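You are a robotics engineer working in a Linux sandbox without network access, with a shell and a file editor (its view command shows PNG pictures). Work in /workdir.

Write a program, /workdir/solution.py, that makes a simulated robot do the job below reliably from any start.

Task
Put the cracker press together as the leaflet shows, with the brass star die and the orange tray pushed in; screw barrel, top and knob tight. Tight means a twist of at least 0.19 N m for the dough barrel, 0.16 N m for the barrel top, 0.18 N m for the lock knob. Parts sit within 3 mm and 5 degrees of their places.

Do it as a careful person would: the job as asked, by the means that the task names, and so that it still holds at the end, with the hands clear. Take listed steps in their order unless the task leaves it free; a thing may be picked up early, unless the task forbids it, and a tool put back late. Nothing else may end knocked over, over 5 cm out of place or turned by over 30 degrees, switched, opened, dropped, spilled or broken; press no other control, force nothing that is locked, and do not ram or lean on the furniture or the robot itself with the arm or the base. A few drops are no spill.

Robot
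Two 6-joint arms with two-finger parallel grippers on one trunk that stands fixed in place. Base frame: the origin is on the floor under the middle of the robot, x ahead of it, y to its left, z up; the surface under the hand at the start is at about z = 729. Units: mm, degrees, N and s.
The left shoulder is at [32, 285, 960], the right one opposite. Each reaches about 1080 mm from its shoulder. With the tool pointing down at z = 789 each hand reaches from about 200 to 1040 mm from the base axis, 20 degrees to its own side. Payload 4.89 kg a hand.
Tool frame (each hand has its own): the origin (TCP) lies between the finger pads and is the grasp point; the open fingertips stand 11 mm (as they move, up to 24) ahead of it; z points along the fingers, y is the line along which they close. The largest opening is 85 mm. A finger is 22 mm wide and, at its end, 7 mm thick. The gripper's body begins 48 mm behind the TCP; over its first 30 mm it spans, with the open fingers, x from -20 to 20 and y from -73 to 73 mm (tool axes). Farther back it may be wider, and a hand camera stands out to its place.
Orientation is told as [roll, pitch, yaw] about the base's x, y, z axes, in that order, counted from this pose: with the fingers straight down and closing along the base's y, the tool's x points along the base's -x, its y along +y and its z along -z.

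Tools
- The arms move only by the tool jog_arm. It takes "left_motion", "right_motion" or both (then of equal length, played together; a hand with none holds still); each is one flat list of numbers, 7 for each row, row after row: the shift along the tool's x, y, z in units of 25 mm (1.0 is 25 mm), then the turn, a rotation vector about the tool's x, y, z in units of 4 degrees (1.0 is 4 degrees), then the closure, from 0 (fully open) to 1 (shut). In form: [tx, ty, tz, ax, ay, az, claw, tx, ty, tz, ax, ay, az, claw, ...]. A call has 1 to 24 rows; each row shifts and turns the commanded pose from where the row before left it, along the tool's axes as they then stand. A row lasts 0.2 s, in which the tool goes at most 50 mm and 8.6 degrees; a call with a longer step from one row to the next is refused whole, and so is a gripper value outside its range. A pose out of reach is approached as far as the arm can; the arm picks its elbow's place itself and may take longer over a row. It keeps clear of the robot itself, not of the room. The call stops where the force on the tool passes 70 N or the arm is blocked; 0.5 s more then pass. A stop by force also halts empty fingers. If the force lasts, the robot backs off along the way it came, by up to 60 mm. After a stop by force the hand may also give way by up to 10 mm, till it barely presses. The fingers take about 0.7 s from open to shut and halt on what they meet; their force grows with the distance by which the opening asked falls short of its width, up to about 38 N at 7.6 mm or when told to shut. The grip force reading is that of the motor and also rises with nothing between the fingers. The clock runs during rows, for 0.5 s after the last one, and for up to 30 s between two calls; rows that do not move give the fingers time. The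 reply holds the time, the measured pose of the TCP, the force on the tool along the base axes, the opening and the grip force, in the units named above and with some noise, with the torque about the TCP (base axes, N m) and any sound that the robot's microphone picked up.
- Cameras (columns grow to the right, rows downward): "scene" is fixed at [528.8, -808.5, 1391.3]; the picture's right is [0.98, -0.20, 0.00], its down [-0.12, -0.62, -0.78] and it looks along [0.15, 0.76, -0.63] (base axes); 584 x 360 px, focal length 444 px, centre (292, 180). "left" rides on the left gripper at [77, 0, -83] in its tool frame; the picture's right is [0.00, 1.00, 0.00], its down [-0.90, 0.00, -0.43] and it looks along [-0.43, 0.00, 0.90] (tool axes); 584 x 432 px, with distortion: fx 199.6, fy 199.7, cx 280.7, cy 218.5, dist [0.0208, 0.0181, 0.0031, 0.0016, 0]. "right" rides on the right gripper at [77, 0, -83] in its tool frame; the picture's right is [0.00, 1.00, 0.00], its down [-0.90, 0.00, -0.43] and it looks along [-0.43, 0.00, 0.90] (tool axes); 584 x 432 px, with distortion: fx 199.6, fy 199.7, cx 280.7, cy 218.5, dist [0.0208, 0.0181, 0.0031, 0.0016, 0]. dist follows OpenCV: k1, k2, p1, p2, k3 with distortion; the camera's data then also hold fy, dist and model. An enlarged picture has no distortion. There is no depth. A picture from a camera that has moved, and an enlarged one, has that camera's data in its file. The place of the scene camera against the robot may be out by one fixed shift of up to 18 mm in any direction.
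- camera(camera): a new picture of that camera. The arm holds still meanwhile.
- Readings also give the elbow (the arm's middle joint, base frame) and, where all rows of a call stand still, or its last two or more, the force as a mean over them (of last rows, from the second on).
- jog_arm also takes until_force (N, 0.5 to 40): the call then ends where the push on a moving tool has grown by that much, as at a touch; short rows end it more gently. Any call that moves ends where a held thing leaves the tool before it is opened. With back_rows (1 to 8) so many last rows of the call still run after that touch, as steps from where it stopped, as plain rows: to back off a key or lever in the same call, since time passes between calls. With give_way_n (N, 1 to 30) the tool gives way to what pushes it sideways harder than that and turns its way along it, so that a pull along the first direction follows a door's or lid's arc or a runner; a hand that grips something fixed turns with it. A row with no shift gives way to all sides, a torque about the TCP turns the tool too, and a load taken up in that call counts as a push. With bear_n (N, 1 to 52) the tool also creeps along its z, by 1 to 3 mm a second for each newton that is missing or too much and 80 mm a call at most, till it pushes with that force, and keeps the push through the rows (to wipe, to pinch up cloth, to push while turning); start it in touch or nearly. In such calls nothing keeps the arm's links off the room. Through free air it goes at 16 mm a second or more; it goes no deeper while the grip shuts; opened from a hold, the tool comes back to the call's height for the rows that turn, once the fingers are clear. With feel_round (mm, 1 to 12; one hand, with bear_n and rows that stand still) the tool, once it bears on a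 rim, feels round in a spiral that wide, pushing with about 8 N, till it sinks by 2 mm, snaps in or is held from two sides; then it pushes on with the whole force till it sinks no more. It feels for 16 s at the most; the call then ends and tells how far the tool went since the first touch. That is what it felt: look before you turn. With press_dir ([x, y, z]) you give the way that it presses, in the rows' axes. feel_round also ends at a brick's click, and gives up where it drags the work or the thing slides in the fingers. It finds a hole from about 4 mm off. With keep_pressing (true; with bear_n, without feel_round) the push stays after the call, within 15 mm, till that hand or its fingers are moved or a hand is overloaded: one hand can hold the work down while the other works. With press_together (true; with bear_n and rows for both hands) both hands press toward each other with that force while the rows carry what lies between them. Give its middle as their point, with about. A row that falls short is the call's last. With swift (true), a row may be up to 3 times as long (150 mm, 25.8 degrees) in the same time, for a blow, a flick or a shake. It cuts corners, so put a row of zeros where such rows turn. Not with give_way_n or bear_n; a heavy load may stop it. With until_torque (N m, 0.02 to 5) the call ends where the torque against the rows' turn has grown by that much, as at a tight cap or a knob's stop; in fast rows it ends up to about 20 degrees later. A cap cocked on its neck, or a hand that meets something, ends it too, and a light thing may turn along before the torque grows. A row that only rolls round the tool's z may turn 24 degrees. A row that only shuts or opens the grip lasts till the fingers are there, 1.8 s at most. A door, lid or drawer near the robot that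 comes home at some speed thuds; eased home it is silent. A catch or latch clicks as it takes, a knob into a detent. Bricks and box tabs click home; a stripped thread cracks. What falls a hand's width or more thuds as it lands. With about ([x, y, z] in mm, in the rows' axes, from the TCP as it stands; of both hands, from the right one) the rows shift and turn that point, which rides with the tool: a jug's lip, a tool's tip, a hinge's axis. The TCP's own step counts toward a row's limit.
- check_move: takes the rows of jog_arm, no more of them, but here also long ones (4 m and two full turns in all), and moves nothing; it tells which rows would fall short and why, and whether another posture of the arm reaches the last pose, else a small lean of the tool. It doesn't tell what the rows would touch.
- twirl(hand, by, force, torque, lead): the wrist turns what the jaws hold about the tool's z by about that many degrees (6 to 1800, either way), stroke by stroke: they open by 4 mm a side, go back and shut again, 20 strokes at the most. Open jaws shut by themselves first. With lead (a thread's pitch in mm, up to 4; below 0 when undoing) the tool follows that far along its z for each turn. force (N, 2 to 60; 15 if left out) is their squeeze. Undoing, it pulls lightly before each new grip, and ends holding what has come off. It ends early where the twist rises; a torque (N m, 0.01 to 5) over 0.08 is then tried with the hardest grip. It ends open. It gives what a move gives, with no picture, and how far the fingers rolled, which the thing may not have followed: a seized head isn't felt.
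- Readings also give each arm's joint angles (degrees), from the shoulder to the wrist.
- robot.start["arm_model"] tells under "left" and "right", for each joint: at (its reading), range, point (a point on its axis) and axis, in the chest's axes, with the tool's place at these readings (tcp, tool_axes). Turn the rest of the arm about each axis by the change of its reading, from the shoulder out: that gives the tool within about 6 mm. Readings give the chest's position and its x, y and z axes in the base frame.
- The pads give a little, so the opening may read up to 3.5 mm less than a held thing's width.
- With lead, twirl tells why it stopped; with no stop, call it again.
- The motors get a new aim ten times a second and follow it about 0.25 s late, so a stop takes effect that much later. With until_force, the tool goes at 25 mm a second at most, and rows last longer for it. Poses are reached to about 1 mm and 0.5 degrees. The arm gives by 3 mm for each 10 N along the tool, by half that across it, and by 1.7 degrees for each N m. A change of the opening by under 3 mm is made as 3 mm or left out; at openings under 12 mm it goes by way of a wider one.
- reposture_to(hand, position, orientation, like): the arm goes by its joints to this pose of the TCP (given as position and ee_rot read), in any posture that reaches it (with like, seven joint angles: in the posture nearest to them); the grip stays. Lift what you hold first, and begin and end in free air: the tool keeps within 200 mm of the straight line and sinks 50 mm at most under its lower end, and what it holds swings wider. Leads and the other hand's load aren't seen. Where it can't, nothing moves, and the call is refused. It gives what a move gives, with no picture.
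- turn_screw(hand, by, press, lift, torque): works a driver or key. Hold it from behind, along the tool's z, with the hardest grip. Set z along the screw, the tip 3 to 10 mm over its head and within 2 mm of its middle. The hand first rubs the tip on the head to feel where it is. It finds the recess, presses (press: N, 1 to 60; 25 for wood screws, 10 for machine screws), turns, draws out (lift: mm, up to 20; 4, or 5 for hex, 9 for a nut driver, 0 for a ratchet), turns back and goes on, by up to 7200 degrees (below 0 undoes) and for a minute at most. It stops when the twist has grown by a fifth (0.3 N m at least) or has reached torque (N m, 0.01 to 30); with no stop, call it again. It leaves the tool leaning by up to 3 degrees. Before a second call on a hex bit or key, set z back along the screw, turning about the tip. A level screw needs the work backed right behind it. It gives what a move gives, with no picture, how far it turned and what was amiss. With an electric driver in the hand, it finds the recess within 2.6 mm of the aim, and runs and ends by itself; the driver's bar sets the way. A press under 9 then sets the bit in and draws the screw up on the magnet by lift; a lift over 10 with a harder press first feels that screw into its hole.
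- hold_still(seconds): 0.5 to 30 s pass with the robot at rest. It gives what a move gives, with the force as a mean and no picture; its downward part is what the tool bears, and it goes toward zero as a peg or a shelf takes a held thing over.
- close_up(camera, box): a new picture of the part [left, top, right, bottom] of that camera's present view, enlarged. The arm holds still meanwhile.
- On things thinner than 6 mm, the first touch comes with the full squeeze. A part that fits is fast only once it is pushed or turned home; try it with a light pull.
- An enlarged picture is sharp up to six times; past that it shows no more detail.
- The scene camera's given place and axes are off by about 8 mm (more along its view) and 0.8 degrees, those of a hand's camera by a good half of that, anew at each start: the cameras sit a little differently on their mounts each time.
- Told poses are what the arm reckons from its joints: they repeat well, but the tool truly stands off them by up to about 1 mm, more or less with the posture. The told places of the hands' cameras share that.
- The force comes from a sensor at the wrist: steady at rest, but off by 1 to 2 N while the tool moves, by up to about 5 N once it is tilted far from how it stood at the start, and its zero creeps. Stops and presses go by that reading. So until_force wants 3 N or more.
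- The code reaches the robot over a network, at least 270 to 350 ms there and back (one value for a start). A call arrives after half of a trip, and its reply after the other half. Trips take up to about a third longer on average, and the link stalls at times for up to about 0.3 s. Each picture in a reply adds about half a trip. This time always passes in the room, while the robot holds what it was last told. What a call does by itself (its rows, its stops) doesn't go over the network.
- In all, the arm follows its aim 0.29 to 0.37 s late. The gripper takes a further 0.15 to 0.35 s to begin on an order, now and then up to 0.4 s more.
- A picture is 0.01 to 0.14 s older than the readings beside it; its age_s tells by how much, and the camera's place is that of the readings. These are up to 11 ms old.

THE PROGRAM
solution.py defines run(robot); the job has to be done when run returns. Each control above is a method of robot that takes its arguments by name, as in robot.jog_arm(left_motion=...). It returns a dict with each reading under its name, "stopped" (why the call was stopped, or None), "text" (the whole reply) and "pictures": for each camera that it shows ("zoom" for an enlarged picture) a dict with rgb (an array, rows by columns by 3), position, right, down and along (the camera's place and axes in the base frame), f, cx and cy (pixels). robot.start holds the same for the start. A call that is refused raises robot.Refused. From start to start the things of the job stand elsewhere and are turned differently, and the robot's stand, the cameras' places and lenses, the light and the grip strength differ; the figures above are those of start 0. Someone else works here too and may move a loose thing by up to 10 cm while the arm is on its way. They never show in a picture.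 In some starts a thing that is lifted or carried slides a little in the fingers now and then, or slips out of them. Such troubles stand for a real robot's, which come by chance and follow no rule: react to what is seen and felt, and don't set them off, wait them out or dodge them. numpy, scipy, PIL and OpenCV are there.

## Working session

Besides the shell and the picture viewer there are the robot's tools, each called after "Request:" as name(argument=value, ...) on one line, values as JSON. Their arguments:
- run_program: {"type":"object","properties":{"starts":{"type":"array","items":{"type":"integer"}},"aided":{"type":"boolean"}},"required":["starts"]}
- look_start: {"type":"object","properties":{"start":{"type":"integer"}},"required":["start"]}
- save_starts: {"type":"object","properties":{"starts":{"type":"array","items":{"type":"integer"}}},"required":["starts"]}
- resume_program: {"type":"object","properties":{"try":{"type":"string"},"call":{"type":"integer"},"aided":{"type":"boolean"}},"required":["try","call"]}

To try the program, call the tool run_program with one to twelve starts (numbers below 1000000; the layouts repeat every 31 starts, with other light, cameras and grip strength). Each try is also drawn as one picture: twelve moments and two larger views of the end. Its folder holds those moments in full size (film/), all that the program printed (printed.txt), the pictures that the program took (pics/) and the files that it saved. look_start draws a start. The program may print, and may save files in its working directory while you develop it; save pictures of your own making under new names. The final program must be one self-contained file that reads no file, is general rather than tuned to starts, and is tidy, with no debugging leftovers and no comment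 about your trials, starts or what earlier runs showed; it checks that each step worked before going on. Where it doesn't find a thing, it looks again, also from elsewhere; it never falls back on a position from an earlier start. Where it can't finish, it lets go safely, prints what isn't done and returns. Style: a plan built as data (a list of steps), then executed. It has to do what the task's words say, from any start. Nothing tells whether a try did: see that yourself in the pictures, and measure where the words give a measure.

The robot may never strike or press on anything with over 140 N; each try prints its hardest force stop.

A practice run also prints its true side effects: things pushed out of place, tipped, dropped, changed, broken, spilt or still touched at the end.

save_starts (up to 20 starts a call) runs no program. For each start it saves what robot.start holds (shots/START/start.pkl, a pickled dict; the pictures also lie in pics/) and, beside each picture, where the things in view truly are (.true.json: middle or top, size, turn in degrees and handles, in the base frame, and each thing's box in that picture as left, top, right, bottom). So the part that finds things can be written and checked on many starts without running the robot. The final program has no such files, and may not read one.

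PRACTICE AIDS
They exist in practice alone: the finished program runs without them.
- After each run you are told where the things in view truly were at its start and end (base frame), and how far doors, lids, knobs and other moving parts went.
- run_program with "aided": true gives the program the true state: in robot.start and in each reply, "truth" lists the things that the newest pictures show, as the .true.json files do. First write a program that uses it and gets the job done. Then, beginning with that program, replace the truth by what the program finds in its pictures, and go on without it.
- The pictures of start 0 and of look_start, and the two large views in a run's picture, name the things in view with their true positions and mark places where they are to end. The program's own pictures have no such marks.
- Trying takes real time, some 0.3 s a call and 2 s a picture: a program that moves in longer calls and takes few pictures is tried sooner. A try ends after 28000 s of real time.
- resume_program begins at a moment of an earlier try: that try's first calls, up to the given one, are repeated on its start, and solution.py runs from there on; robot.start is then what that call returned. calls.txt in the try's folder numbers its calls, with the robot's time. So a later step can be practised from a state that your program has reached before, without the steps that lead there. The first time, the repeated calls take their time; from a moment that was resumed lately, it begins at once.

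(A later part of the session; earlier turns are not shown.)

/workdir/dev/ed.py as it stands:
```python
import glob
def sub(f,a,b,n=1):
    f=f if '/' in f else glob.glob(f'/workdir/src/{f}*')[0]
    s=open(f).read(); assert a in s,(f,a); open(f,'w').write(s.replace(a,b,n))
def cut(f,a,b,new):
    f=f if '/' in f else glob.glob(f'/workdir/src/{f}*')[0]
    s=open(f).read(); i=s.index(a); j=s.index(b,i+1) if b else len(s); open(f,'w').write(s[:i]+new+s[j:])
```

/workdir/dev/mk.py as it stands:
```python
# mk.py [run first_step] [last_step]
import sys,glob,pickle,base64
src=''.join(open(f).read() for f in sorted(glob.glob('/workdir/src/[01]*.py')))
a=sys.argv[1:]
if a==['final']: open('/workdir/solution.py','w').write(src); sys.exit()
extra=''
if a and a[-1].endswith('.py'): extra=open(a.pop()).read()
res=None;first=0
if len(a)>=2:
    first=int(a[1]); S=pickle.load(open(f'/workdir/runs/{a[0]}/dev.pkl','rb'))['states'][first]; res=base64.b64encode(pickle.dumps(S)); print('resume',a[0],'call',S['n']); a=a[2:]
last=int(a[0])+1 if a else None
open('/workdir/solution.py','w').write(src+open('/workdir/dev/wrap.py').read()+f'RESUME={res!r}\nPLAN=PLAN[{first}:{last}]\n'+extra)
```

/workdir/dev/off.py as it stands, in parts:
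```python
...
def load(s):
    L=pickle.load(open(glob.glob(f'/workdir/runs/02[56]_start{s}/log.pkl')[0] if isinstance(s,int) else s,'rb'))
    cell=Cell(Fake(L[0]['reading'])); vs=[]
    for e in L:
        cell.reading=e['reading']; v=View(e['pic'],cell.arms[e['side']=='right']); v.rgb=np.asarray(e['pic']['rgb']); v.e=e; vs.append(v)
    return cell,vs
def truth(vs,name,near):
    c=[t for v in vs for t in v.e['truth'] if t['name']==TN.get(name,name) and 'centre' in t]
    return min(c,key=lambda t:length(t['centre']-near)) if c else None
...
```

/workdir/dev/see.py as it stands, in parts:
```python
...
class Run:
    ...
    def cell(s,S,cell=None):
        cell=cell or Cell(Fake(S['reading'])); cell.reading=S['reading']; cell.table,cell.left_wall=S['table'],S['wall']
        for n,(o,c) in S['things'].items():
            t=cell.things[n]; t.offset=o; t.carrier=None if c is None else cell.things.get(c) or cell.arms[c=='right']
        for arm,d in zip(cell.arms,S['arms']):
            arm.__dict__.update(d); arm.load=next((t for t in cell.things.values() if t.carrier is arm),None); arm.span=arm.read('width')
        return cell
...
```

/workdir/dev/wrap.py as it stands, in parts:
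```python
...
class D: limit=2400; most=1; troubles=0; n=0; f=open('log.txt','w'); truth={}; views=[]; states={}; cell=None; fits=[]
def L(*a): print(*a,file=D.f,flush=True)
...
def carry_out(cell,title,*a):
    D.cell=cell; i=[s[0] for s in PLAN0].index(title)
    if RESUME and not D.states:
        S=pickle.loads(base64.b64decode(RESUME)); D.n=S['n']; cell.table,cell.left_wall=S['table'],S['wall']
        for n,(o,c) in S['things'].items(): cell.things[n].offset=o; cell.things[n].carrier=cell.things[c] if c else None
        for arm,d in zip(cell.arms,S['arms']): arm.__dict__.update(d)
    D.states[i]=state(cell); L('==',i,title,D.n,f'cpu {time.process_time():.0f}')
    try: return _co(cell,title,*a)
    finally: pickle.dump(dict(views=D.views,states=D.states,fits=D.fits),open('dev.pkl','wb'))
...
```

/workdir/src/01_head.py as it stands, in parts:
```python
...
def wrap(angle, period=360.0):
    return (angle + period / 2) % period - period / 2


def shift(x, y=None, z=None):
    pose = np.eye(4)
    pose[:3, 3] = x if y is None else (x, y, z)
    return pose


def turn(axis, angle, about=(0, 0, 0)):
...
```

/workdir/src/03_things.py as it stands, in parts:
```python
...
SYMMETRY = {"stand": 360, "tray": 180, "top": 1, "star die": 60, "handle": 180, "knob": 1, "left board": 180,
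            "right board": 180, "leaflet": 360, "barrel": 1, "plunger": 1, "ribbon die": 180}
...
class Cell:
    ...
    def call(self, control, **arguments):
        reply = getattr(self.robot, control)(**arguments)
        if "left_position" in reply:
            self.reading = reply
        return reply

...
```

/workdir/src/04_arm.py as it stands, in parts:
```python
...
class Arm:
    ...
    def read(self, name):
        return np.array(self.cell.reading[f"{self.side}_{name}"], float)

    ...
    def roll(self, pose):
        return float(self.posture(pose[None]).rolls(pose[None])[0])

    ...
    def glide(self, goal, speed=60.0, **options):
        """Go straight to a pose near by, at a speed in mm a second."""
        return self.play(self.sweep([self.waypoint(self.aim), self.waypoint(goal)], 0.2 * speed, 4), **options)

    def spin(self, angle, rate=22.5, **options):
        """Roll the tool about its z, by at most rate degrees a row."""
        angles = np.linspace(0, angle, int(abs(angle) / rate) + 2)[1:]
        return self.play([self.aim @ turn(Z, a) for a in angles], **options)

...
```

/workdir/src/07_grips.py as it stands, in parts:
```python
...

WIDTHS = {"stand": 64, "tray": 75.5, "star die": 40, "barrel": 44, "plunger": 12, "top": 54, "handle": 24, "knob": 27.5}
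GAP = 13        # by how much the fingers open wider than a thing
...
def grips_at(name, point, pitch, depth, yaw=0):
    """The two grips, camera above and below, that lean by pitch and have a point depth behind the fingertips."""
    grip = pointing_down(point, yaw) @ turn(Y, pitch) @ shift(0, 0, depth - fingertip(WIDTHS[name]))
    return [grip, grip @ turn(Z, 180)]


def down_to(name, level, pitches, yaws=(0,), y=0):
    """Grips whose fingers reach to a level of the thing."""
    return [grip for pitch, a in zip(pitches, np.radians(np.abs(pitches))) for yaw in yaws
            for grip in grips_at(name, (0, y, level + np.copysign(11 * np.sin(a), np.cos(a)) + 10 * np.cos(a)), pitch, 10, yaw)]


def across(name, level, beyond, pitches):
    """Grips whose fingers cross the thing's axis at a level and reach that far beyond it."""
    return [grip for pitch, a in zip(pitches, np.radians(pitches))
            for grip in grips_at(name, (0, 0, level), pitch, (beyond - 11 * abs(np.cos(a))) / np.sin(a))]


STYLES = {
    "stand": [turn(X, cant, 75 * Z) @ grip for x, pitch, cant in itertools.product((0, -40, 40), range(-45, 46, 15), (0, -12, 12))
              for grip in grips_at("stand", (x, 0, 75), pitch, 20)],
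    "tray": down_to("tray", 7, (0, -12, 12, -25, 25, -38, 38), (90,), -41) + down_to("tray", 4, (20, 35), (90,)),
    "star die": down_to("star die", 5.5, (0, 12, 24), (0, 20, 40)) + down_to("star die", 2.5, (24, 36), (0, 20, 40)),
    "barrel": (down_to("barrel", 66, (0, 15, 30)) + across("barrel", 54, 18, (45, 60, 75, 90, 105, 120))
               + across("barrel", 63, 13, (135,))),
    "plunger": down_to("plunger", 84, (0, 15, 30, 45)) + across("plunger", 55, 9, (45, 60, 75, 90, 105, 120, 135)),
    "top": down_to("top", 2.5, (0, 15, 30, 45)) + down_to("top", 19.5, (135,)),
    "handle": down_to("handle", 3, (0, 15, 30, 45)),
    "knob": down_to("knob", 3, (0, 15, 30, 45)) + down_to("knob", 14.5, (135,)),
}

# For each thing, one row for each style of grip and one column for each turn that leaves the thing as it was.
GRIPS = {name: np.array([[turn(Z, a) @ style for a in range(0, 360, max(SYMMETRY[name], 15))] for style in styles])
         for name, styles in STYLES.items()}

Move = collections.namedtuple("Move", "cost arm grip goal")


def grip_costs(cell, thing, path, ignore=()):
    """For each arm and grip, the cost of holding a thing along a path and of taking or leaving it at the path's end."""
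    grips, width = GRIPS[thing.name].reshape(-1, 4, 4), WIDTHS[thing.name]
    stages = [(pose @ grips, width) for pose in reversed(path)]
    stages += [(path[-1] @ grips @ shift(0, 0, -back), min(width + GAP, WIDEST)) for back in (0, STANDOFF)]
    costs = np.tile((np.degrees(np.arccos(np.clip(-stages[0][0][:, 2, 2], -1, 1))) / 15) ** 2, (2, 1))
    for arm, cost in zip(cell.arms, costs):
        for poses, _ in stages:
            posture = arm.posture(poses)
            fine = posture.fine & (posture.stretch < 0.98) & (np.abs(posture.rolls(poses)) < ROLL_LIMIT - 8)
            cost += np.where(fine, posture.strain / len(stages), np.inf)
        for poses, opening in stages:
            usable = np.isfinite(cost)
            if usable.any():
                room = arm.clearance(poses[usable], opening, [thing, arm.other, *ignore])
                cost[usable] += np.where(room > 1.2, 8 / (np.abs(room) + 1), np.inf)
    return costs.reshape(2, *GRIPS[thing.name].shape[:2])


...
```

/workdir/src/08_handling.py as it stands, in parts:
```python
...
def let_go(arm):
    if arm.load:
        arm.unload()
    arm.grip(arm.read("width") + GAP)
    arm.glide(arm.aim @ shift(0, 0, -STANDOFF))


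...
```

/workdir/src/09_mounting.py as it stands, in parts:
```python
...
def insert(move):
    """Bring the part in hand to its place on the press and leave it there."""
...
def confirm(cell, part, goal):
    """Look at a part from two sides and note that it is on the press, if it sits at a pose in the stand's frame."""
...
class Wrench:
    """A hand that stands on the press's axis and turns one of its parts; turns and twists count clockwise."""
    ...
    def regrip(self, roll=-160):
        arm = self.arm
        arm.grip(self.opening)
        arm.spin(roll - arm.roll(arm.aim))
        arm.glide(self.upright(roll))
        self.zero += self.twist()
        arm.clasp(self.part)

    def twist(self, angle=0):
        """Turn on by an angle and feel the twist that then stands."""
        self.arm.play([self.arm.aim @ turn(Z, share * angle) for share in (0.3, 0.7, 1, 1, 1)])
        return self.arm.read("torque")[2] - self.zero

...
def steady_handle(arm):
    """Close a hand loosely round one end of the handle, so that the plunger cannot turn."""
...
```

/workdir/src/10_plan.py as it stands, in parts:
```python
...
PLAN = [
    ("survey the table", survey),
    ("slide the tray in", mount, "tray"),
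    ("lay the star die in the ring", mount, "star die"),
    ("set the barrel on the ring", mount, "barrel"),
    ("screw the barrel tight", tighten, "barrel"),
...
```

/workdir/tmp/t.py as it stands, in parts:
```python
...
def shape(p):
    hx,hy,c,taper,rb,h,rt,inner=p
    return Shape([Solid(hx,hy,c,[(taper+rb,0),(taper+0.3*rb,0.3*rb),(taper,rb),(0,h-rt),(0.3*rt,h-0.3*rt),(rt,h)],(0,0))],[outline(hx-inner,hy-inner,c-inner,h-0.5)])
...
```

```bash
cd /workdir && python - <<'E'
import sys; sys.path.insert(0,'dev')
from ed import *
cut('07','STYLES = {','Move =','''STYLES = {
    "stand": [turn(X, cant, 75 * Z) @ grip for x in (0, -40, 40) for pitch in range(-45, 46, 15)
              for cant in (0, -12, 12) for grip in grips_at("stand", (x, 0, 75), pitch, 20)],
    "tray": down_to("tray", 7, (0, -12, 12, -25, 25, -38, 38), (90,), -41) + down_to("tray", 4, (20, 35), (90,)),
    "star die": down_to("star die", 5.5, (0, 12, 24), (0, 20, 40)) + down_to("star die", 2.5, (24, 36), (0, 20, 40)),
    "barrel": (down_to("barrel", 66, (0, 15, 30)) + across("barrel", 54, 18, range(45, 121, 15))
               + across("barrel", 63, 13, (135,))),
    "plunger": down_to("plunger", 84, (0, 15, 30, 45)) + across("plunger", 55, 9, range(45, 136, 15)),
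    "top": down_to("top", 2.5, (0, 15, 30, 45)) + down_to("top", 19.5, (135,)),
    "handle": down_to("handle", 3, (0, 15, 30, 45)),
    "knob": down_to("knob", 3, (0, 15, 30, 45)) + down_to("knob", 14.5, (135,)),
}

# Less sure grips, for a thing that lies awkwardly.
MAKESHIFTS = {
    "stand": [turn(X, cant, 75 * Z) @ grip for x in (-40, 40) for pitch in range(-60, 61, 20)
              for cant in (-22, 22) for grip in grips_at("stand", (x, 0, 75), pitch, 20)],
    "tray": [grip for y in (-35, 0) for grip in down_to("tray", 9, range(-45, 46, 15), (90,), y)],
    "star die": down_to("star die", 6, (0, 24, 36), (10, 40)) + down_to("star die", 2.5, (48,), (10, 40)),
    "barrel": (down_to("barrel", 82, (0, 25, 50)) + across("barrel", 50, 9, range(45, 136, 15))
               + across("barrel", 75, 11, range(45, 136, 15))),
    "plunger": [grip for level in (35, 55, 85) for grip in across("plunger", level, 5.5, range(45, 136, 15))],
    "top": down_to("top", 7, (0, 20, 40, 60)) + down_to("top", 12, (120, 135, 150)),
    "handle": down_to("handle", 7, (0, 20, 40, 55)) + [shift(30, 0, 0) @ grip for grip in down_to("handle", 6, (-30, 0, 30))],
    "knob": down_to("knob", 6.5, (0, 20, 35, 50)) + down_to("knob", 11, (130, 145)),
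}

# For each thing, one row for each style of grip and one column for each turn that leaves the thing as it was.
GRIPS = {name: np.array([[turn(Z, a) @ style for a in range(0, 360, max(SYMMETRY[name], 15))]
                         for style in STYLES[name] + MAKESHIFTS[name]]) for name in STYLES}

''')
sub('07','''    return costs.reshape(2, *GRIPS[thing.name].shape[:2])
''','''    costs = costs.reshape(2, *GRIPS[thing.name].shape[:2])
    costs[:, len(STYLES[thing.name]):] += 20
    return costs
''')
E
python dev/p1.py 15 2 | sed 's/star die/die/; s/| //g'; python dev/mk.py 030_start14 5
```

```text
15 (0s) d=[916, 818] tray l12/7 die r0/7 barrel r60/25 plunger l30/12 top r15/6 handle r0/45 knob r15/8 1s
2 slide [-180.   -0.] 0 c3 (1s) d=[785, 727] tray l0/17>t0 r0/13 die l0/7 barrel r60/25 plunger l105/177>t97 l45/29>t0 r0/4 top r0/6 handle r0/7 knob FAIL 4s
resume 030_start14 call 267
```

Request:
resume_program(try="030_start14", call=267, aided=true)

```text
start 14: the program crashed; ended at 685 s after 1 calls; force stops 0; side effects: none; picture: runs/031_start14/film.png
truly, at the start (base frame, mm): press stand middle [749.0, -15.0, 782.0], turned 165.0 degrees; catch tray middle [912.0, 297.0, 753.0], turned -103.0 degrees; star die middle [750.0, 109.0, 750.0], turned 4.0 degrees; plunger middle [809.0, 168.0, 809.0], turned -87.0 degrees; plunger handle middle [623.0, -249.0, 752.0], turned -110.0 degrees; dough barrel middle [847.0, -308.0, 765.0], turned 99.0 degrees; barrel top middle [758.0, -322.0, 755.0], turned 132.0 degrees; lock knob middle [604.0, -156.0, 752.0], turned -140.0 degrees; brown mailer left inner wall middle [659.0, -537.0, 737.0], turned to 0.0 degrees (shut 90.0, open 0.0); brown mailer left wall top middle [656.0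, -566.0, 737.0], turned to 0.0 degrees (shut 90.0, open 0.0); press parts board middle [720.0, -222.0, 740.0], turned -92.0 degrees; ribbon die middle [736.0, 244.0, 750.0], turned -62.0 degrees; brown mailer left outer wall middle [652.0, -596.0, 737.0], turned to 0.0 degrees (shut 90.0, open 0.0); brown mailer left front ear middle [566.0, -590.0, 737.0], turned to -0.0 degrees (shut 90.0, open 0.0); brown mailer left back ear middle [738.0, -608.0, 737.0], turned to 0.0 degrees (shut 90.0, open 0.0); press parts board middle [829.0, 204.0, 740.0], turned -87.0 degrees
truly, at the end (base frame, mm): press stand middle [673.0, -1.0, 782.0], turned 180.0 degrees; catch tray middle [674.0, -2.0, 757.0], turned -180.0 degrees; star die middle [674.0, -22.0, 830.0], turned -60.0 degrees; plunger middle [809.0, 168.0, 809.0], turned -87.0 degrees; plunger handle middle [623.0, -249.0, 752.0], turned -110.0 degrees; dough barrel middle [673.0, -21.0, 867.0], turned -25.0 degrees; barrel top middle [758.0, -322.0, 755.0], turned 132.0 degrees; lock knob middle [604.0, -156.0, 752.0], turned -140.0 degrees; ribbon die middle [736.0, 244.0, 750.0], turned -62.0 degrees; press parts board middle [720.0, -222.0, 740.0], turned -92.0 degrees; press parts board middle [829.0, 204.0, 740.0], turned -87.0 degrees
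truly, parts that move: brown mailer left inner wall turns from 90 (shut) to 0 (open) degrees: 0 at the start, 0 to 0 on the way, 0 at the end; brown mailer left wall top turns from 90 (shut) to 0 (open) degrees: 0 at the start, 0 to 0 on the way, 0 at the end; brown mailer left outer wall turns from 90 (shut) to 0 (open) degrees: 0 at the start, 0 to 0 on the way, 0 at the end; brown mailer left front ear turns from 90 (shut) to 0 (open) degrees: -0 at the start, -0 to -0 on the way, -0 at the end; brown mailer left back ear turns from 90 (shut) to 0 (open) degrees: 0 at the start, 0 to 0 on the way, 0 at the end; brown mailer left lid wing turns from 90 (shut) to 0 (open) degrees: 0 at the start, 0 to 0 on the way, 0 at the end; brown mailer lid turns from 90 (shut) to 0 (open) degrees: -0 at the start, -0 to -0 on the way, -0 at the end
Traceback (most recent call last):
  File "solution.py", line 1729, in run
    try: _run(robot)
         ~~~~^^^^^^^
  File "solution.py", line 1663, in run
    left = list(itertools.dropwhile(lambda step: carry_out(cell, *step), PLAN))
  File "solution.py", line 1663, in <lambda>
    left = list(itertools.dropwhile(lambda step: carry_out(cell, *step), PLAN))
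                                                 ~~~~~~~~~^^^^^^^^^^^^^
  File "solution.py", line 1722, in carry_out
    try: return _co(cell,title,*a)
                ~~~^^^^^^^^^^^^^^^
  File "solution.py", line 1653, in carry_out
    action(cell, *arguments)
    ~~~~~~^^^^^^^^^^^^^^^^^^
  File "solution.py", line 1467, in mount
    position_stand(cell)
    ~~~~~~~~~~~~~~^^^^^^
  File "solution.py", line 1294, in position_stand
    locate(cell, cell.stand)
    ~~~~~~^^^^^^^^^^^^^^^^^^
  File "solution.py", line 998, in locate
    if not (study(cell, thing) or any(seek(cell, thing) and study(cell, thing) for seek in (seek_nearby, seek_everywhere))):
            ~~~~~^^^^^^^^^^^^^
  File "solution.py", line 976, in study
    thing.views = look_round(cell.nearest_arm(thing.middle), thing.middle, size + 18, 190 + size, [(-55, 35), (55, 35)])
                  ~~~~~~~~~~^^^^^^^^^^^^^^^^^^^^^^^^^^^^^^^^^^^^^^^^^^^^^^^^^^^^^^^^^^^^^^^^^^^^^^^^^^^^^^^^^^^^^^^^^^^^
  File "solution.py", line 902, in look_round
    views.append(arm.photograph(point, radius))
                 ~~~~~~~~~~~~~~^^^^^^^^^^^^^^^
  File "solution.py", line 582, in photograph
    lens = self.cell.lenses[self.side]
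           ~~~~~~~~~~~~~~~~^^^^^^^^^^^
KeyError: 'right'
```

```bash
cd /workdir && ls shots | tr '\n' ' '; ls runs/030_start14/pics | head -5; python - <<'E'
import sys; sys.path.insert(0,'dev')
from ed import *
sub('/workdir/dev/mk.py',"res=base64","import json; S['lens']={h:json.load(open(glob.glob(f'/workdir/runs/*_{a[0][4:]}/pics/000_{h}.json')[0])) for h in('left','right')}; res=base64")
sub('/workdir/dev/wrap.py',"D.n=S['n'];","D.n=S['n']; cell.lenses={h:dict(d,rgb=np.zeros((432,584,3))) for h,d in S['lens'].items()};")
E
cat runs/030_start14/pics/000_left.json | tr -d ' \n' | cut -c1-400;  python dev/mk.py 030_start14 5
```

```text
0 1 10 11 12 13 14 15 2 3 4 5 6 7 8 9 000_left.json
000_left.png
000_right.json
000_right.png
000_scene.json
{"position":[468.7,127.0,1149.2],"right":[-0.0006,1.0,-0.0001],"down":[0.9031,0.0005,0.4294],"along":[0.4294,0.0002,-0.9031],"f":199.6,"cx":280.7,"cy":218.5,"fy":199.7,"dist":[0.0208,0.0181,0.0031,0.0016,0],"model":"radial","age_s":0.104}
resume 030_start14 call 267
```

Request:
resume_program(try="030_start14", call=267, aided=true)

```text
start 14: the program ran to its end; ended at 1806 s after 464 calls; force stops 0; side effects: none; picture: runs/032_start14/film.png
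truly, at the start (base frame, mm): press stand middle [749.0, -15.0, 782.0], turned 165.0 degrees; catch tray middle [912.0, 297.0, 753.0], turned -103.0 degrees; star die middle [750.0, 109.0, 750.0], turned 4.0 degrees; plunger middle [809.0, 168.0, 809.0], turned -87.0 degrees; plunger handle middle [623.0, -249.0, 752.0], turned -110.0 degrees; dough barrel middle [847.0, -308.0, 765.0], turned 99.0 degrees; barrel top middle [758.0, -322.0, 755.0], turned 132.0 degrees; lock knob middle [604.0, -156.0, 752.0], turned -140.0 degrees; brown mailer left inner wall middle [659.0, -537.0, 737.0], turned to 0.0 degrees (shut 90.0, open 0.0); brown mailer left wall top middle [656.0, -566.0, 737.0], turned to 0.0 degrees (shut 90.0, open 0.0); press parts board middle [720.0, -222.0, 740.0], turned -92.0 degrees; ribbon die middle [736.0, 244.0, 750.0], turned -62.0 degrees; brown mailer left outer wall middle [652.0, -596.0, 737.0], turned to 0.0 degrees (shut 90.0, open 0.0); brown mailer left front ear middle [566.0, -590.0, 737.0], turned to -0.0 degrees (shut 90.0, open 0.0); brown mailer left back ear middle [738.0, -608.0, 737.0], turned to 0.0 degrees (shut 90.0, open 0.0); press parts board middle [829.0, 204.0, 740.0], turned -87.0 degrees
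truly, at the end (base frame, mm): press stand middle [673.0, -1.0, 782.0], turned 180.0 degrees; catch tray middle [674.0, -2.0, 757.0], turned -180.0 degrees; plunger middle [673.0, -21.0, 902.0], turned -9.0 degrees; plunger handle middle [673.0, -21.0, 949.0], turned 0.0 degrees; dough barrel middle [673.0, -21.0, 867.0], turned -25.0 degrees; barrel top middle [673.0, -21.0, 916.0], turned -10.0 degrees; lock knob middle [673.0, -21.0, 965.0], turned 105.0 degrees; brown mailer left front ear middle [566.0, -590.0, 737.0], turned to -0.0 degrees (shut 90.0, open 0.0); brown mailer left inner wall middle [659.0, -537.0, 737.0], turned to 0.0 degrees (shut 90.0, open 0.0); brown mailer left wall top middle [656.0, -566.0, 737.0], turned to 0.0 degrees (shut 90.0, open 0.0)
truly, parts that move: brown mailer left inner wall turns from 90 (shut) to 0 (open) degrees: 0 at the start, 0 to 0 on the way, 0 at the end; brown mailer left wall top turns from 90 (shut) to 0 (open) degrees: 0 at the start, 0 to 0 on the way, 0 at the end; brown mailer left outer wall turns from 90 (shut) to 0 (open) degrees: 0 at the start, 0 to 0 on the way, 0 at the end; brown mailer left front ear turns from 90 (shut) to 0 (open) degrees: -0 at the start, -0 to -0 on the way, -0 at the end; brown mailer left back ear turns from 90 (shut) to 0 (open) degrees: 0 at the start, 0 to 0 on the way, 0 at the end; brown mailer left lid wing turns from 90 (shut) to 0 (open) degrees: 0 at the start, 0 to 0 on the way, 0 at the end; brown mailer back wall turns from 90 (shut) to 0 (open) degrees: -0 at the start, -0 to -0 on the way, -0 at the end; brown mailer lid turns from 90 (shut) to 0 (open) degrees: -0 at the start, -0 to -0 on the way, -0 at the end
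put the plunger in the barrel: the plunger slipped out of the fingers
screw the knob tight: the thread of the knob does not take
The press is assembled.
```

```bash
cd /workdir; R=032_start14; W=120 bash dev/lg $R 5 | grep -B2 -A7 '!!' | grep -v let_go; for s in 6 9 10; do W=120 bash dev/lg $R $s | grep 'lower\|measure_load\|confirm\|clasp'; done; W=120 bash dev/lg $R 8 | tail -1
cat > dev/tq <<'E'
#!/bin/bash
# torque trace of a step: kind roll-yaw:z:torque
awk -v s="$2" '/^== /{f=($2==s)} f' /workdir/runs/$1/log.txt | python -c "
import sys,re
o=''
for l in sys.stdin:
    m=re.match(r'(\d+) \d+s (\w) (\S+) \d+ \[(.*?)\] \[(.*?)\] F \[(.*?)\] Tz (\S+) w (\S+)',l)
    if l.startswith('!!'): o+='\n'+l.strip()
    elif '#' in l and 'study stand' not in l and 'anchor' not in l: o+='\n'+re.sub(' +',' ',l.strip())
    elif m:
        k=m[3]; yaw=float(m[5].split()[2])
        if 'clasp' in k: o+=f'\n{m[1]} grip w{m[8]} z{m[4].split()[2]} {yaw:.0f}:{m[7]}'
        elif k.endswith('twist') and 'regrip' not in k: o+=f' {yaw:.0f}:{m[7]}'
        elif k.endswith('spin') and 'regrip' not in k and 'init' not in k: o+=f' S{yaw:.0f}:{m[7]}'+'!'*('stopped' in l)
print(o.replace(':0.',':.').replace('-0.','-.'))"
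E
bash dev/tq $R 7; bash dev/tq $R 11; bash dev/tq $R 12
```

```text
283 724s l pick_up.glide 12 [808.8 167.8 166.] [0.1 -0.1 2.4] F [-0.6 0.1 -1.9] Tz -0.01 w 12.0 
284 726s l insert.travel 21 [741.5 123.7 216.5] [0. -0.1 -16.7] F [0.6 0.2 -0.2] Tz -0.02 w 3.2  6 : the held thing left
!! the plunger slipped out of the fingers
 #6 study stand q 0.82 [674. -1.4 46.2] tilt 0.0 yaw 179.9 err [1. -0.4 -0.6] tilt 0 yaw 180.0
 #8 study plunger q 0.19 [739.1 121.2 170.5] tilt 6.3 yaw -19.3 err [-39.9 -25.8 96.7] tilt 0 yaw -93.0
 #10 search plunger q 0.72 [778.9 147.8 73.8] tilt 0.1 yaw -4.3 err [-0.1 0.8 -0.] tilt 0 yaw -93.0
 #11 study plunger q 0.73 [778.6 147.6 73.7] tilt 0.1 yaw -3.0 err [-0.4 0.6 -0.1] tilt 0 yaw -93.0
 #13 take plunger q 0.78 [779. 147.6 72.4] tilt 0.1 yaw -2.7 err [0. 0.6 -1.4] tilt 0 yaw -93.0
 #14 take plunger q 0.77 [779.2 147.5 71.8] tilt 0.1 yaw -3.3 err [0.2 0.5 -2.] tilt 0 yaw -93.0
346 896s r clasp.grip 1 [757.3 -322.6 29.5] [-0.2 -0.1 114.9] F [0.4 0.2 0.4] Tz -0.01 w 53.6 23.8 
 #28 measure_load top q 0.81 [673.8 -21.2 268.3] tilt 0.3 yaw -30.1 err [-0.2 -0.2 0.5] tilt 0 yaw -14.0
 #30 measure_load top q 0.80 [673.2 -21.5 253.6] tilt 0.4 yaw -30.4 err [0.2 -0.5 0.9] tilt 0 yaw -14.0
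358 930s r lower.glide 24 [673.9 -21.1 215.7] [0.3 -0.1 -29.7] F [0.4 0.9 0.7] Tz -0.01 w 53.6 4 
359 934s r lower.glide 16 [673.9 -21.6 194.7] [0.2 -0.1 -29.7] F [0.3 -0.1 1.6] Tz -0.01 w 53.6 4  14 : TOUCH
360 936s r insert.lower 5 [673.9 -21.6 194.7] [0.2 -0.1 -29.7] F [-0.2 0.2 5.6] Tz 0.0 w 53.6 6 
 #32 confirm top q 0.81 [673. -21.3 184.7] tilt 0.3 yaw -32.0 err [0. -0.3 -0.1] tilt 0 yaw -14.0
438 1118s r clasp.grip 1 [623.6 -248.5 33.8] [-0.3 -0.3 70.1] F [-0.7 0.1 1.4] Tz -0.01 w 24.0 20.5 
 #48 measure_load handle q 0.65 [674.2 -20.9 263.9] tilt 0.5 yaw -82.2 err [0.2 0.1 0.1] tilt 1 yaw 98.0
 #50 measure_load handle q 0.69 [674.7 -22.1 249.8] tilt 0.2 yaw -82.2 err [0.7 -0.1 0.] tilt 0 yaw 98.0
449 1148s r lower.glide 22 [674.3 -22.4 231.] [-0.3 -0.1 -82.2] F [0.1 0.3 1.5] Tz -0.02 w 24.0 4  21 : TOUCH
450 1150s r insert.lower 5 [674.3 -22.3 230.9] [-0.3 -0.1 -82.3] F [0.1 -0.1 5.3] Tz -0.03 w 24.0 6 
 #52 confirm handle q 0.84 [674.8 -22. 212.6] tilt 1.1 yaw -82.1 err [0.8 0. -1.2] tilt 0 yaw 98.0
471 1204s r clasp.grip 1 [603.9 -157.2 37.7] [0.1 0.7 108.1] F [0.1 -0.6 1.1] Tz -0.02 w 27.6 19.6 
 #60 measure_load knob q 0.67 [675.8 -22.8 261.7] tilt 1.4 yaw -165.6 err [-0.2 0.2 0.9] tilt 1 yaw 36.0
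 #62 measure_load knob q 0.66 [674.6 -21.9 250.9] tilt 0.2 yaw -166.4 err [0.6 0.1 0.1] tilt 1 yaw 35.0
482 1232s r lower.glide 10 [674.2 -20.8 256.9] [0.1 1.3 -75.2] F [-0.4 -0.1 2.] Tz -0.01 w 27.6 4  8 : TOUCH
483 1234s r insert.lower 5 [674.1 -20.5 256.8] [0.1 1.3 -75.2] F [-0.7 0. 5.4] Tz -0.02 w 27.6 6 
 #64 confirm knob q 0.75 [674.6 -20.5 235.3] tilt 0.7 yaw -162.7 err [1.6 0.5 -0.4] tilt 0 yaw 36.0
 #40 find_shank plunger q 0.63 [674.4 -21. 167.1] tilt 0.0 yaw -82.3 err [1.4 0. 0.3] tilt 0 yaw 98.0

#35 __init__ top q 0.85 [673.9 -21.5 184.9] tilt 0.0 yaw -32.0 err [ 0.9 -.5 0.1] true tilt 0 yaw -14.0
383 grip w53.6 z191.5 -178:-.01 S-138:.01
389 grip w54.0 z191.2 -178:-.02 S-138:.02
395 grip w54.0 z191.6 -177:-.01 S117:-.25! 115:.23
402 grip w53.6 z192.2 -177:-.02 179:.26
408 grip w53.2 z191.5 -178:-.02 179:.26
#37 confirm top q 0.81 [673.2 -20.8 180.9] tilt 0.3 yaw -28.5 err [0.2 0.2 0.1] true tilt 0 yaw -10.0

#67 __init__ knob q 0.74 [674. -20.9 237.7] tilt 0.0 yaw -163.1 err [1. 0.1 1.9] true tilt 0 yaw 36.0
510 grip w27.6 z249.5 -178:-.02 S-138:.01
516 grip w27.2 z248.5 -178:-.03 S-138:.0
522 grip w27.6 z249.1 -177:-.03 S-137:.0
528 grip w28.0 z249.4 -178:-.04 S-138:.01
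534 grip w27.2 z248.7 -178:-.03 S-138:.02
540 grip w27.6 z248.5 -177:-.03 S-137:.0
546 grip w28.0 z249. -178:-.02 S-57:-.1! -59:-.03 S-68:-.07! -71:-.03 S-86:-.11! -90:-.04 S-100:-.15! -103:-.03
559 grip w28.0 z249.2 -177:-.04 S176:-.14! 173:-.02 S165:-.14! 162:-.03 S143:-.2! 140:-.01 S133:-.21! 130:-.02 S123:-.23! 120:-.05 S111:-.23! 110:-.06
!! the thread of the knob does not take
#70 __init__ knob q 0.73 [673.8 -21.5 231.9] tilt 0.0 yaw -163.1 err [ 0.8 -.5 2.1] true tilt 0 yaw -55.0
600 grip w28.0 z248.8 -178:-.02 S178:-.23! 176:-.02 S166:-.25! 165:-.03 S156:-.28! 154:-.09 S146:-.24! 143:-.05 S134:-.15! 133:-.03 S124:-.19! 122:-.02 S115:-.28! 113:-.12 S104:-.25! 101:-.08 S92:-.17! 90:-.04 S84:-.25! 82:-.06 S73:-.32! 72:-.12 S62:-.12! 59:-.03 S55:-.16! 53:-.03 S48:-.24! 44:-.07 S37:-.26! 34:-.13 S27:-.08! 24:.1
637 grip w27.6 z249. 123:-.03 S167:-.18 S157:-.07!
645 grip w27.6 z248.8 -177:-.04 179:.11 169:.13 160:.18 155:.14 150:.15 146:.17 141:.17 136:.18 131:.18 126:.15 121:.14 116:.09 112:.08 107:.04 102:.1 97:.15 93:.16 88:.17 83:.28
669 grip w27.2 z249.3 -178:-.03 179:.11 167:.22 163:.21 159:.21 155:.23 151:.22 147:.17 143:.16 139:.15 135:.14 130:.1 126:.05 123:.12 119:.2 115:.21 111:.21 107:.22 103:.22 99:.18 95:.23
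#72 confirm knob q 0.76 [674.4 -21.7 229.2] tilt 0.5 yaw -158.0 err [ 1.4 0.3 -.5] true tilt 0 yaw -179.0

#73 align_handle handle q 0.87 [673.9 -22. 213.3] tilt 0.0 yaw -103.3 err [ 0.9 -. -.4] true tilt 0 yaw 77.0
#76 __init__ knob q 0.73 [674. -21.7 231.6] tilt 0.0 yaw -158.1 err [1. 0.3 1.8] true tilt 0 yaw -179.0
719 grip w27.6 z248.6 83:-.01 S12:-.01 S6:-.01
#77 align_handle handle q 0.89 [673.1 -21.5 213.6] tilt 0.0 yaw -179.8 err [ 0.1 -.5 -.2] true tilt 0 yaw 0.0
!! None
```

```bash
cd /workdir && cat > tmp/x.py <<'E'

def T(cell,tag):
    cell.call('camera',camera='scene')
    return tag+'{'+' '.join(f"{n.split()[-1][:2]}{t['yaw']:.0f}" for n,t in D.truth.items() if t['n']==D.n and n in NAMES)+'}'
def ramp(w,n,step,stop=9,every=1):
    o=[]
    for k in range(n):
        t=w.twist(step); o.append(f'{w.arm.roll(w.arm.pose):.0f}:{t:.2f}'+(T(w.arm.cell,'') if k%every==every-1 or abs(t)>stop else ''))
        if abs(t)>stop: break
    L('XX',*o)
def top_exp(cell):
    global NAMES; NAMES=('dough barrel','barrel top')
    w=Wrench(cell,cell.things['top']); L('XX',T(cell,'start'))
    for a in (320,320):
        w.regrip(); w.arm.spin(a,15,bear_n=4,until_torque=0.1)
    w.regrip(); w.arm.spin(40,15); ramp(w,18,4,every=2)
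    w.regrip(); ramp(w,4,3,every=2); ramp(w,10,-3,every=2); w.regrip(); ramp(w,12,4,0.3,every=2)
    let_go(w.arm); confirm(cell,w.part,shift(0,0,169.4))
def knob_exp(cell):
    global NAMES; NAMES=('plunger','plunger handle','lock knob')
    w=Wrench(cell,cell.things['knob']); h=w.arm.other; steady_handle(h); L('XX',T(cell,'start'))
    for a in range(6):
        w.regrip(); w.arm.spin(320,15,bear_n=4,until_torque=0.1)
    w.regrip(); L('XX',T(cell,'six')); ramp(w,30,6,0.1,every=2)
    w.arm.spin(-45,8); L('XX',T(cell,'back'))
    h.glide(turn(Z,-9,w.centre)@h.aim,10); L('XX',T(cell,'helper'),h.read('ft_force'))
    ramp(w,20,5,0.16,every=2)
    w.regrip(); L('XX',T(cell,'regrip')); ramp(w,30,5,0.3,every=3)
    for k in range(4):
        h.glide(turn(Z,-5,w.centre)@h.aim,10); L('XX',T(cell,'helper'),h.read('ft_force'),w.twist())
    let_go(w.arm); let_go(h); L('XX',T(cell,'end'))
PLAN[0]=(PLAN[0][0],top_exp); PLAN[4]=(PLAN[4][0],knob_exp)
E
python dev/mk.py 032_start14 7 11 tmp/x.py; sed -n '267,269p' runs/032_start14/calls.txt | cut -c1-80
```

```text
resume 032_start14 call 368
267 680.5 s close_up
268 684.9 s jog_arm
269 685.1 s close_up
```

Request:
resume_program(try="032_start14", call=368, aided=true)

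```text
start 14: the program ran to its end; ended at 968 s after 7 calls; force stops 0; side effects: none; picture: runs/033_start14/film.png
truly, at the start (base frame, mm): press stand middle [749.0, -15.0, 782.0], turned 165.0 degrees; catch tray middle [912.0, 297.0, 753.0], turned -103.0 degrees; star die middle [750.0, 109.0, 750.0], turned 4.0 degrees; plunger middle [809.0, 168.0, 809.0], turned -87.0 degrees; plunger handle middle [623.0, -249.0, 752.0], turned -110.0 degrees; dough barrel middle [847.0, -308.0, 765.0], turned 99.0 degrees; barrel top middle [758.0, -322.0, 755.0], turned 132.0 degrees; lock knob middle [604.0, -156.0, 752.0], turned -140.0 degrees; brown mailer left inner wall middle [659.0, -537.0, 737.0], turned to 0.0 degrees (shut 90.0, open 0.0); brown mailer left wall top middle [656.0, -566.0, 737.0], turned to 0.0 degrees (shut 90.0, open 0.0); press parts board middle [720.0, -222.0, 740.0], turned -92.0 degrees; ribbon die middle [736.0, 244.0, 750.0], turned -62.0 degrees; brown mailer left outer wall middle [652.0, -596.0, 737.0], turned to 0.0 degrees (shut 90.0, open 0.0); brown mailer left front ear middle [566.0, -590.0, 737.0], turned to -0.0 degrees (shut 90.0, open 0.0); brown mailer left back ear middle [738.0, -608.0, 737.0], turned to 0.0 degrees (shut 90.0, open 0.0); press parts board middle [829.0, 204.0, 740.0], turned -87.0 degrees
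truly, at the end (base frame, mm): press stand middle [673.0, -1.0, 782.0], turned 180.0 degrees; catch tray middle [674.0, -2.0, 757.0], turned -180.0 degrees; plunger middle [668.0, -15.0, 908.0], turned -150.0 degrees; plunger handle middle [623.0, -249.0, 752.0], turned -110.0 degrees; dough barrel middle [673.0, -21.0, 867.0], turned -25.0 degrees; barrel top middle [712.0, -155.0, 755.0], turned 28.0 degrees; lock knob middle [604.0, -156.0, 752.0], turned -140.0 degrees; brown mailer left lid wing middle [826.0, -633.0, 737.0], turned to 0.0 degrees (shut 90.0, open 0.0); brown mailer left back ear middle [738.0, -608.0, 737.0], turned to 0.0 degrees (shut 90.0, open 0.0); brown mailer lid middle [813.0, -738.0, 737.0], turned to -0.0 degrees (shut 90.0, open 0.0); brown mailer tuck flap middle [895.0, -747.0, 737.0], turned to -0.0 degrees (shut 90.0, open 0.0); brown mailer left inner wall middle [659.0, -537.0, 737.0], turned to 0.0 degrees (shut 90.0, open 0.0); brown mailer left wall top middle [656.0, -566.0, 737.0], turned to 0.0 degrees (shut 90.0, open 0.0); brown mailer left outer wall middle [652.0, -596.0, 737.0], turned to 0.0 degrees (shut 90.0, open 0.0); mailer leaflet middle [1046.0, -813.0, 868.0], turned -96.0 degrees; brown mailer back wall middle [727.0, -729.0, 737.0], turned to -0.0 degrees (shut 90.0, open 0.0)
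truly, parts that move: brown mailer left inner wall turns from 90 (shut) to 0 (open) degrees: 0 at the start, 0 to 0 on the way, 0 at the end; brown mailer left wall top turns from 90 (shut) to 0 (open) degrees: 0 at the start, 0 to 0 on the way, 0 at the end; brown mailer left outer wall turns from 90 (shut) to 0 (open) degrees: 0 at the start, 0 to 0 on the way, 0 at the end; brown mailer left front ear turns from 90 (shut) to 0 (open) degrees: -0 at the start, -0 to -0 on the way, -0 at the end; brown mailer left back ear turns from 90 (shut) to 0 (open) degrees: 0 at the start, 0 to 0 on the way, 0 at the end; brown mailer left lid wing turns from 90 (shut) to 0 (open) degrees: 0 at the start, 0 to 0 on the way, 0 at the end; brown mailer back wall turns from 90 (shut) to 0 (open) degrees: -0 at the start, -0 to -0 on the way, -0 at the end; brown mailer lid turns from 90 (shut) to 0 (open) degrees: -0 at the start, -0 to -0 on the way, -0 at the end
screw the top tight: the left arm did not get through: it fell short
screw the top tight: the left arm did not get through: it fell short
ABORT
```

```bash
cd /workdir; grep 'XX\|!!' runs/033_start14/log.txt | sed 's/:0\./:./g; s/:-0\./:-./g'
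```

```text
!! the left arm did not get through: it fell short
!! the left arm did not get through: it fell short
```

```bash
cd /workdir && sed -i 's/^PLAN\[0\]=.*/PLAN[2]=(PLAN[2][0],top_exp); PLAN[6]=(PLAN[6][0],knob_exp)/' tmp/x.py && python dev/mk.py 030_start2 5 11 tmp/x.py
```

```text
resume 030_start2 call 273
```

Request:
resume_program(try="030_start2", call=273, aided=true)

```text
start 2: the program ran to its end; ended at 2044 s after 549 calls; force stops 0; side effects: none; picture: runs/034_start2/film.png
truly, at the start (base frame, mm): press stand middle [888.0, -53.0, 781.0], turned 89.0 degrees; catch tray middle [838.0, 278.0, 752.0], turned -44.0 degrees; star die middle [848.0, 141.0, 749.0], turned 36.0 degrees; plunger middle [1006.0, 199.0, 769.0], turned 149.0 degrees; plunger handle middle [694.0, -184.0, 751.0], turned 21.0 degrees; dough barrel middle [763.0, -300.0, 769.0], turned 173.0 degrees; barrel top middle [629.0, -322.0, 754.0], turned 54.0 degrees; lock knob middle [893.0, -237.0, 747.0], turned 113.0 degrees; brown mailer left inner wall middle [661.0, -547.0, 736.0], turned to 0.0 degrees (shut 90.0, open 0.0); brown mailer left wall top middle [657.0, -577.0, 736.0], turned to 0.0 degrees (shut 90.0, open 0.0); brown mailer left front ear middle [567.0, -599.0, 736.0], turned to -0.0 degrees (shut 90.0, open 0.0); brown mailer left outer wall middle [654.0, -606.0, 736.0], turned to 0.0 degrees (shut 90.0, open 0.0); press parts board middle [735.0, -265.0, 739.0], turned -103.0 degrees; brown mailer left back ear middle [740.0, -620.0, 736.0], turned to 0.0 degrees (shut 90.0, open 0.0); ribbon die middle [708.0, 282.0, 749.0], turned -83.0 degrees; press parts board middle [779.0, 211.0, 739.0], turned -108.0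 degrees
truly, at the end (base frame, mm): press stand middle [701.0, -61.0, 781.0], turned 73.0 degrees; catch tray middle [701.0, -61.0, 756.0], turned 73.0 degrees; star die middle [682.0, -56.0, 829.0], turned -47.0 degrees; plunger middle [682.0, -54.0, 901.0], turned 128.0 degrees; plunger handle middle [682.0, -54.0, 948.0], turned -44.0 degrees; dough barrel middle [682.0, -55.0, 866.0], turned 158.0 degrees; barrel top middle [682.0, -55.0, 915.0], turned 7.0 degrees; lock knob middle [682.0, -54.0, 964.0], turned 99.0 degrees; brown mailer left front ear middle [567.0, -599.0, 736.0], turned to -0.0 degrees (shut 90.0, open 0.0); brown mailer left inner wall middle [661.0, -547.0, 736.0], turned to 0.0 degrees (shut 90.0, open 0.0); ribbon die middle [708.0, 282.0, 749.0], turned -83.0 degrees; brown mailer left wall top middle [657.0, -577.0, 736.0], turned to 0.0 degrees (shut 90.0, open 0.0)
truly, parts that move: brown mailer left inner wall turns from 90 (shut) to 0 (open) degrees: 0 at the start, 0 to 0 on the way, 0 at the end; brown mailer left wall top turns from 90 (shut) to 0 (open) degrees: 0 at the start, 0 to 0 on the way, 0 at the end; brown mailer left front ear turns from 90 (shut) to 0 (open) degrees: -0 at the start, -0 to -0 on the way, -0 at the end; brown mailer left outer wall turns from 90 (shut) to 0 (open) degrees: 0 at the start, 0 to 0 on the way, 0 at the end; brown mailer left back ear turns from 90 (shut) to 0 (open) degrees: 0 at the start, 0 to 0 on the way, 0 at the end; brown mailer left lid wing turns from 90 (shut) to 0 (open) degrees: 0 at the start, 0 to 0 on the way, 0 at the end; brown mailer back wall turns from 90 (shut) to 0 (open) degrees: -0 at the start, -0 to -0 on the way, -0 at the end; brown mailer front wall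 turns from 90 (shut) to 0 (open) degrees: 0 at the start, 0 to 0 on the way, 0 at the end
set the top on the barrel: the top does not go in
The press is assembled.
```

```bash
cd /workdir; grep 'XX\|!!' runs/034_start2/log.txt | sed 's/:0\./:./g; s/:-0\./:-./g'
```

```text
!! the top does not go in
XX start{ba165 to14}
XX -116:.02 -112:.02{ba165 to45} -108:.03 -104:.07{ba165 to38} -100:.12 -96:.18{ba165 to30} -92:.21 -89:.26{ba165 to22} -85:.27 -80:.14{ba165 to19} -77:.27 -73:.33{ba163 to12} -69:.32 -65:.69{ba158 to7} -61:.61 -57:.49{ba158 to7} -53:.43 -49:.30{ba158 to7}
XX -157:.45 -154:.62{ba158 to7} -152:.70 -148:.55{ba158 to7}
XX -150:-.30 -153:-.29{ba158 to12} -156:-.27 -159:-.24{ba158 to18} -162:-.21 -165:-.18{ba158 to24} -168:-.12 -171:-.10{ba158 to30} -175:-.08 -175:-.05{ba158 to34}
XX -155:.09 -152:.14{ba158 to27} -147:.19 -144:.22{ba158 to19} -140:.27 -136:.27{ba158 to12} -132:.29 -128:.57{ba158 to7}
XX start{pl163 ha-16 kn120}
XX six{pl154 ha-18 kn2}
XX -154:.02 -148:.01{pl154 ha-19 kn-10} -142:.01 -136:.03{pl154 ha-19 kn-22} -130:.02 -124:.02{pl153 ha-19 kn-34} -118:.00 -112:.01{pl154 ha-19 kn-46} -106:.02 -100:.02{pl153 ha-19 kn-58} -94:.02 -88:.02{pl153 ha-19 kn-70} -82:.03 -76:.03{pl153 ha-19 kn-82} -70:.02 -64:.03{pl153 ha-19 kn-94} -58:.02 -52:.00{pl154 ha-19 kn-106} -46:.02 -40:.02{pl153 ha-19 kn-118} -34:.02 -28:.03{pl153 ha-19 kn-130} -22:.03 -16:.02{pl153 ha-19 kn-142} -10:.03 -4:.03{pl153 ha-19 kn-154} 2:.03 8:.04{pl154 ha-19 kn-166} 14:.03 20:.03{pl153 ha-19 kn-178}
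XX back{pl174 ha-14 kn-133}
XX helper{pl165 ha-23 kn-133} [ 1.1 -2.   2.1]
XX -20:.01 -15:.01{pl155 ha-28 kn-143} -10:-.01 -5:.00{pl145 ha-28 kn-153} -0:.03 5:.02{pl144 ha-28 kn-163} 10:.03 15:.03{pl144 ha-28 kn-173} 20:.04 25:.01{pl144 ha-28 kn177} 30:.02 35:.03{pl144 ha-28 kn167} 40:.02 45:.03{pl144 ha-28 kn157} 50:.03 55:.02{pl144 ha-28 kn147} 60:.02 65:.03{pl144 ha-28 kn137} 70:.03 75:.03{pl144 ha-28 kn127}
XX regrip{pl145 ha-28 kn128}
XX -155:.04 -150:.09 -145:.07{pl144 ha-28 kn116} -140:.16 -135:.19 -130:.24{pl142 ha-30 kn105} -126:.30{pl142 ha-31 kn101}
XX helper{pl141 ha-31 kn100} [ 1.5 -1.4  2.6] 0.01
XX helper{pl140 ha-32 kn100} [ 1.5 -2.   2.2] -0.030000000000000002
XX helper{pl134 ha-38 kn100} [ 0.3 -2.1  2. ] -0.039999999999999994
XX helper{pl130 ha-42 kn100} [ 0.7 -4.1  1.8] -0.12000000000000001
XX end{pl128 ha-44 kn99}
!! None
```

```bash
cd /workdir && R=034_start2; W=175 bash dev/lg $R 6 | grep 'lower\|measure_load\|confirm\|clasp\|!!' | head -9;  W=125 bash dev/lg $R 6 | grep 'lower\|measure_load\|confirm\|clasp\|!!' | tail -9; W=125 bash dev/lg $R 5 | tail -3; W=125 bash dev/lg $R 10 | grep '#' | sed -n 2,4p
```

```text
360 947s r clasp.grip 1 [628.7 -322.4 30.] [-0.1 -0.4 142.8] F [0.4 1.2 -0.1] Tz -0.03 w 54.0 29.4 
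 #29 measure_load top q 0.78 [680.5 -56.1 268.4] tilt 0.5 yaw -1.5 err [-0.5 -0.1 -0.7] tilt 0 yaw 44.0
 #31 measure_load top q 0.77 [682.1 -55.2 252.2] tilt 0.1 yaw -1.3 err [0.1 -0.2 -0.8] tilt 0 yaw 45.0
371 975s r lower.glide 24 [682.2 -55.1 247.3] [0.3 0.2 133.2] F [0.6 1.8 0.1] Tz -0.02 w 54.0 4 
372 976s r lower.glide 16 [682.2 -55.1 247.3] [0.3 0.2 133.2] F [0.8 1.8 0.2] Tz -0.02 w 54.0 4 right hand out of reach, approached as far as the arm can: row 1 (row 1: the ar
373 978s r insert.lower 5 [682.2 -55.1 247.3] [0.3 0.2 133.2] F [1. 1.5 0.] Tz -0.03 w 54.0 6 right hand out of reach, approached as far as the arm can: row 1 (row 1: the arm 
374 990s r insert.lower 3 [682.2 -55.1 247.3] [0.3 0.2 133.2] F [1. 1.5 -0.1] Tz -0.03 w 54.0 3 6 right hand out of reach, approached as far as the arm can: row 1, 2, 3 (row 1
375 996s r lower.glide 24 [682.2 -55.1 247.3] [0.3 0.2 133.2] F [0.6 1.5 0.] Tz -0.03 w 54.0 4 
376 997s r lower.glide 11 [682.2 -55.1 247.3] [0.3 0.2 133.2] F [0.7 1.5 -0.1] Tz -0.03 w 54.0 4 right hand out of reach, approached as far as the arm can: row 1 (row 1: the a
!! the top does not go in
 #42 measure_load top q 0.70 [667.5 -291.2 70.2] tilt 0.4 yaw 165.1 err [-0.5 -0.2 0.1] tilt 0 yaw -147.0
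445 1245s r clasp.grip 1 [669. -290.9 29.7] [0. -0.4 16.9] F [-0.4 1.2 0.] Tz -0.01 w 53.6 29.5 
 #50 measure_load top q 0.81 [681.9 -55.6 268.5] tilt 0.1 yaw -31.7 err [-0.1 0.4 0.4] tilt 0 yaw 14.0
 #52 measure_load top q 0.81 [682.8 -55.4 252.7] tilt 0.1 yaw -31.6 err [-0.2 -0.4 -0.4] tilt 0 yaw 14.0
456 1276s r lower.glide 24 [681.5 -55.1 214.5] [0. -0.3 177.7] F [-0.5 1.4 -1.2] Tz -0.01 w 53.6 4 
457 1279s r lower.glide 16 [681.4 -55. 194.6] [0. -0.3 177.6] F [0.5 1.1 0.3] Tz -0.01 w 53.6 4  14 : TOUCH
458 1281s r insert.lower 5 [681.4 -55. 194.6] [0. -0.2 177.7] F [-0.6 0.6 6.2] Tz 0.01 w 53.6 6 
 #54 confirm top q 0.85 [681.7 -55.4 184.7] tilt 0.1 yaw -37.3 err [-0.3 -0.4 -0.4] tilt 0 yaw 14.0
341 894s r let_go.grip 1 [682.4 -55.2 208.6] [-0.3 0.4 72.7] F [1.1 0.6 -0.1] Tz -0.02 w 25.2 
 #20 anchor_views barrel q 0.80 [682.7 -55.4 130.1] tilt 0.0 yaw 73.0 err [0.7 -0.4 -1.9] tilt 0 yaw 165.0
 #21 confirm plunger q 0.68 [683. -56.2 165.7] tilt 0.4 yaw 74.7 err [-0. -0.2 -1.4] tilt 0 yaw 164.0
 #77 study knob q 0.71 [892.6 -236.9 12.8] tilt 40.8 yaw 21.5 err [-0.4 0.1 -0.2] tilt 41 yaw 113.0
 #79 take knob q 0.73 [892.5 -236.9 13.7] tilt 40.5 yaw 29.0 err [-0.5 0.1 0.7] tilt 41 yaw 113.0
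 #80 take knob q 0.74 [892.3 -236.9 14.] tilt 40.5 yaw 21.0 err [-0.7 0.1 0.9] tilt 41 yaw 113.0
```

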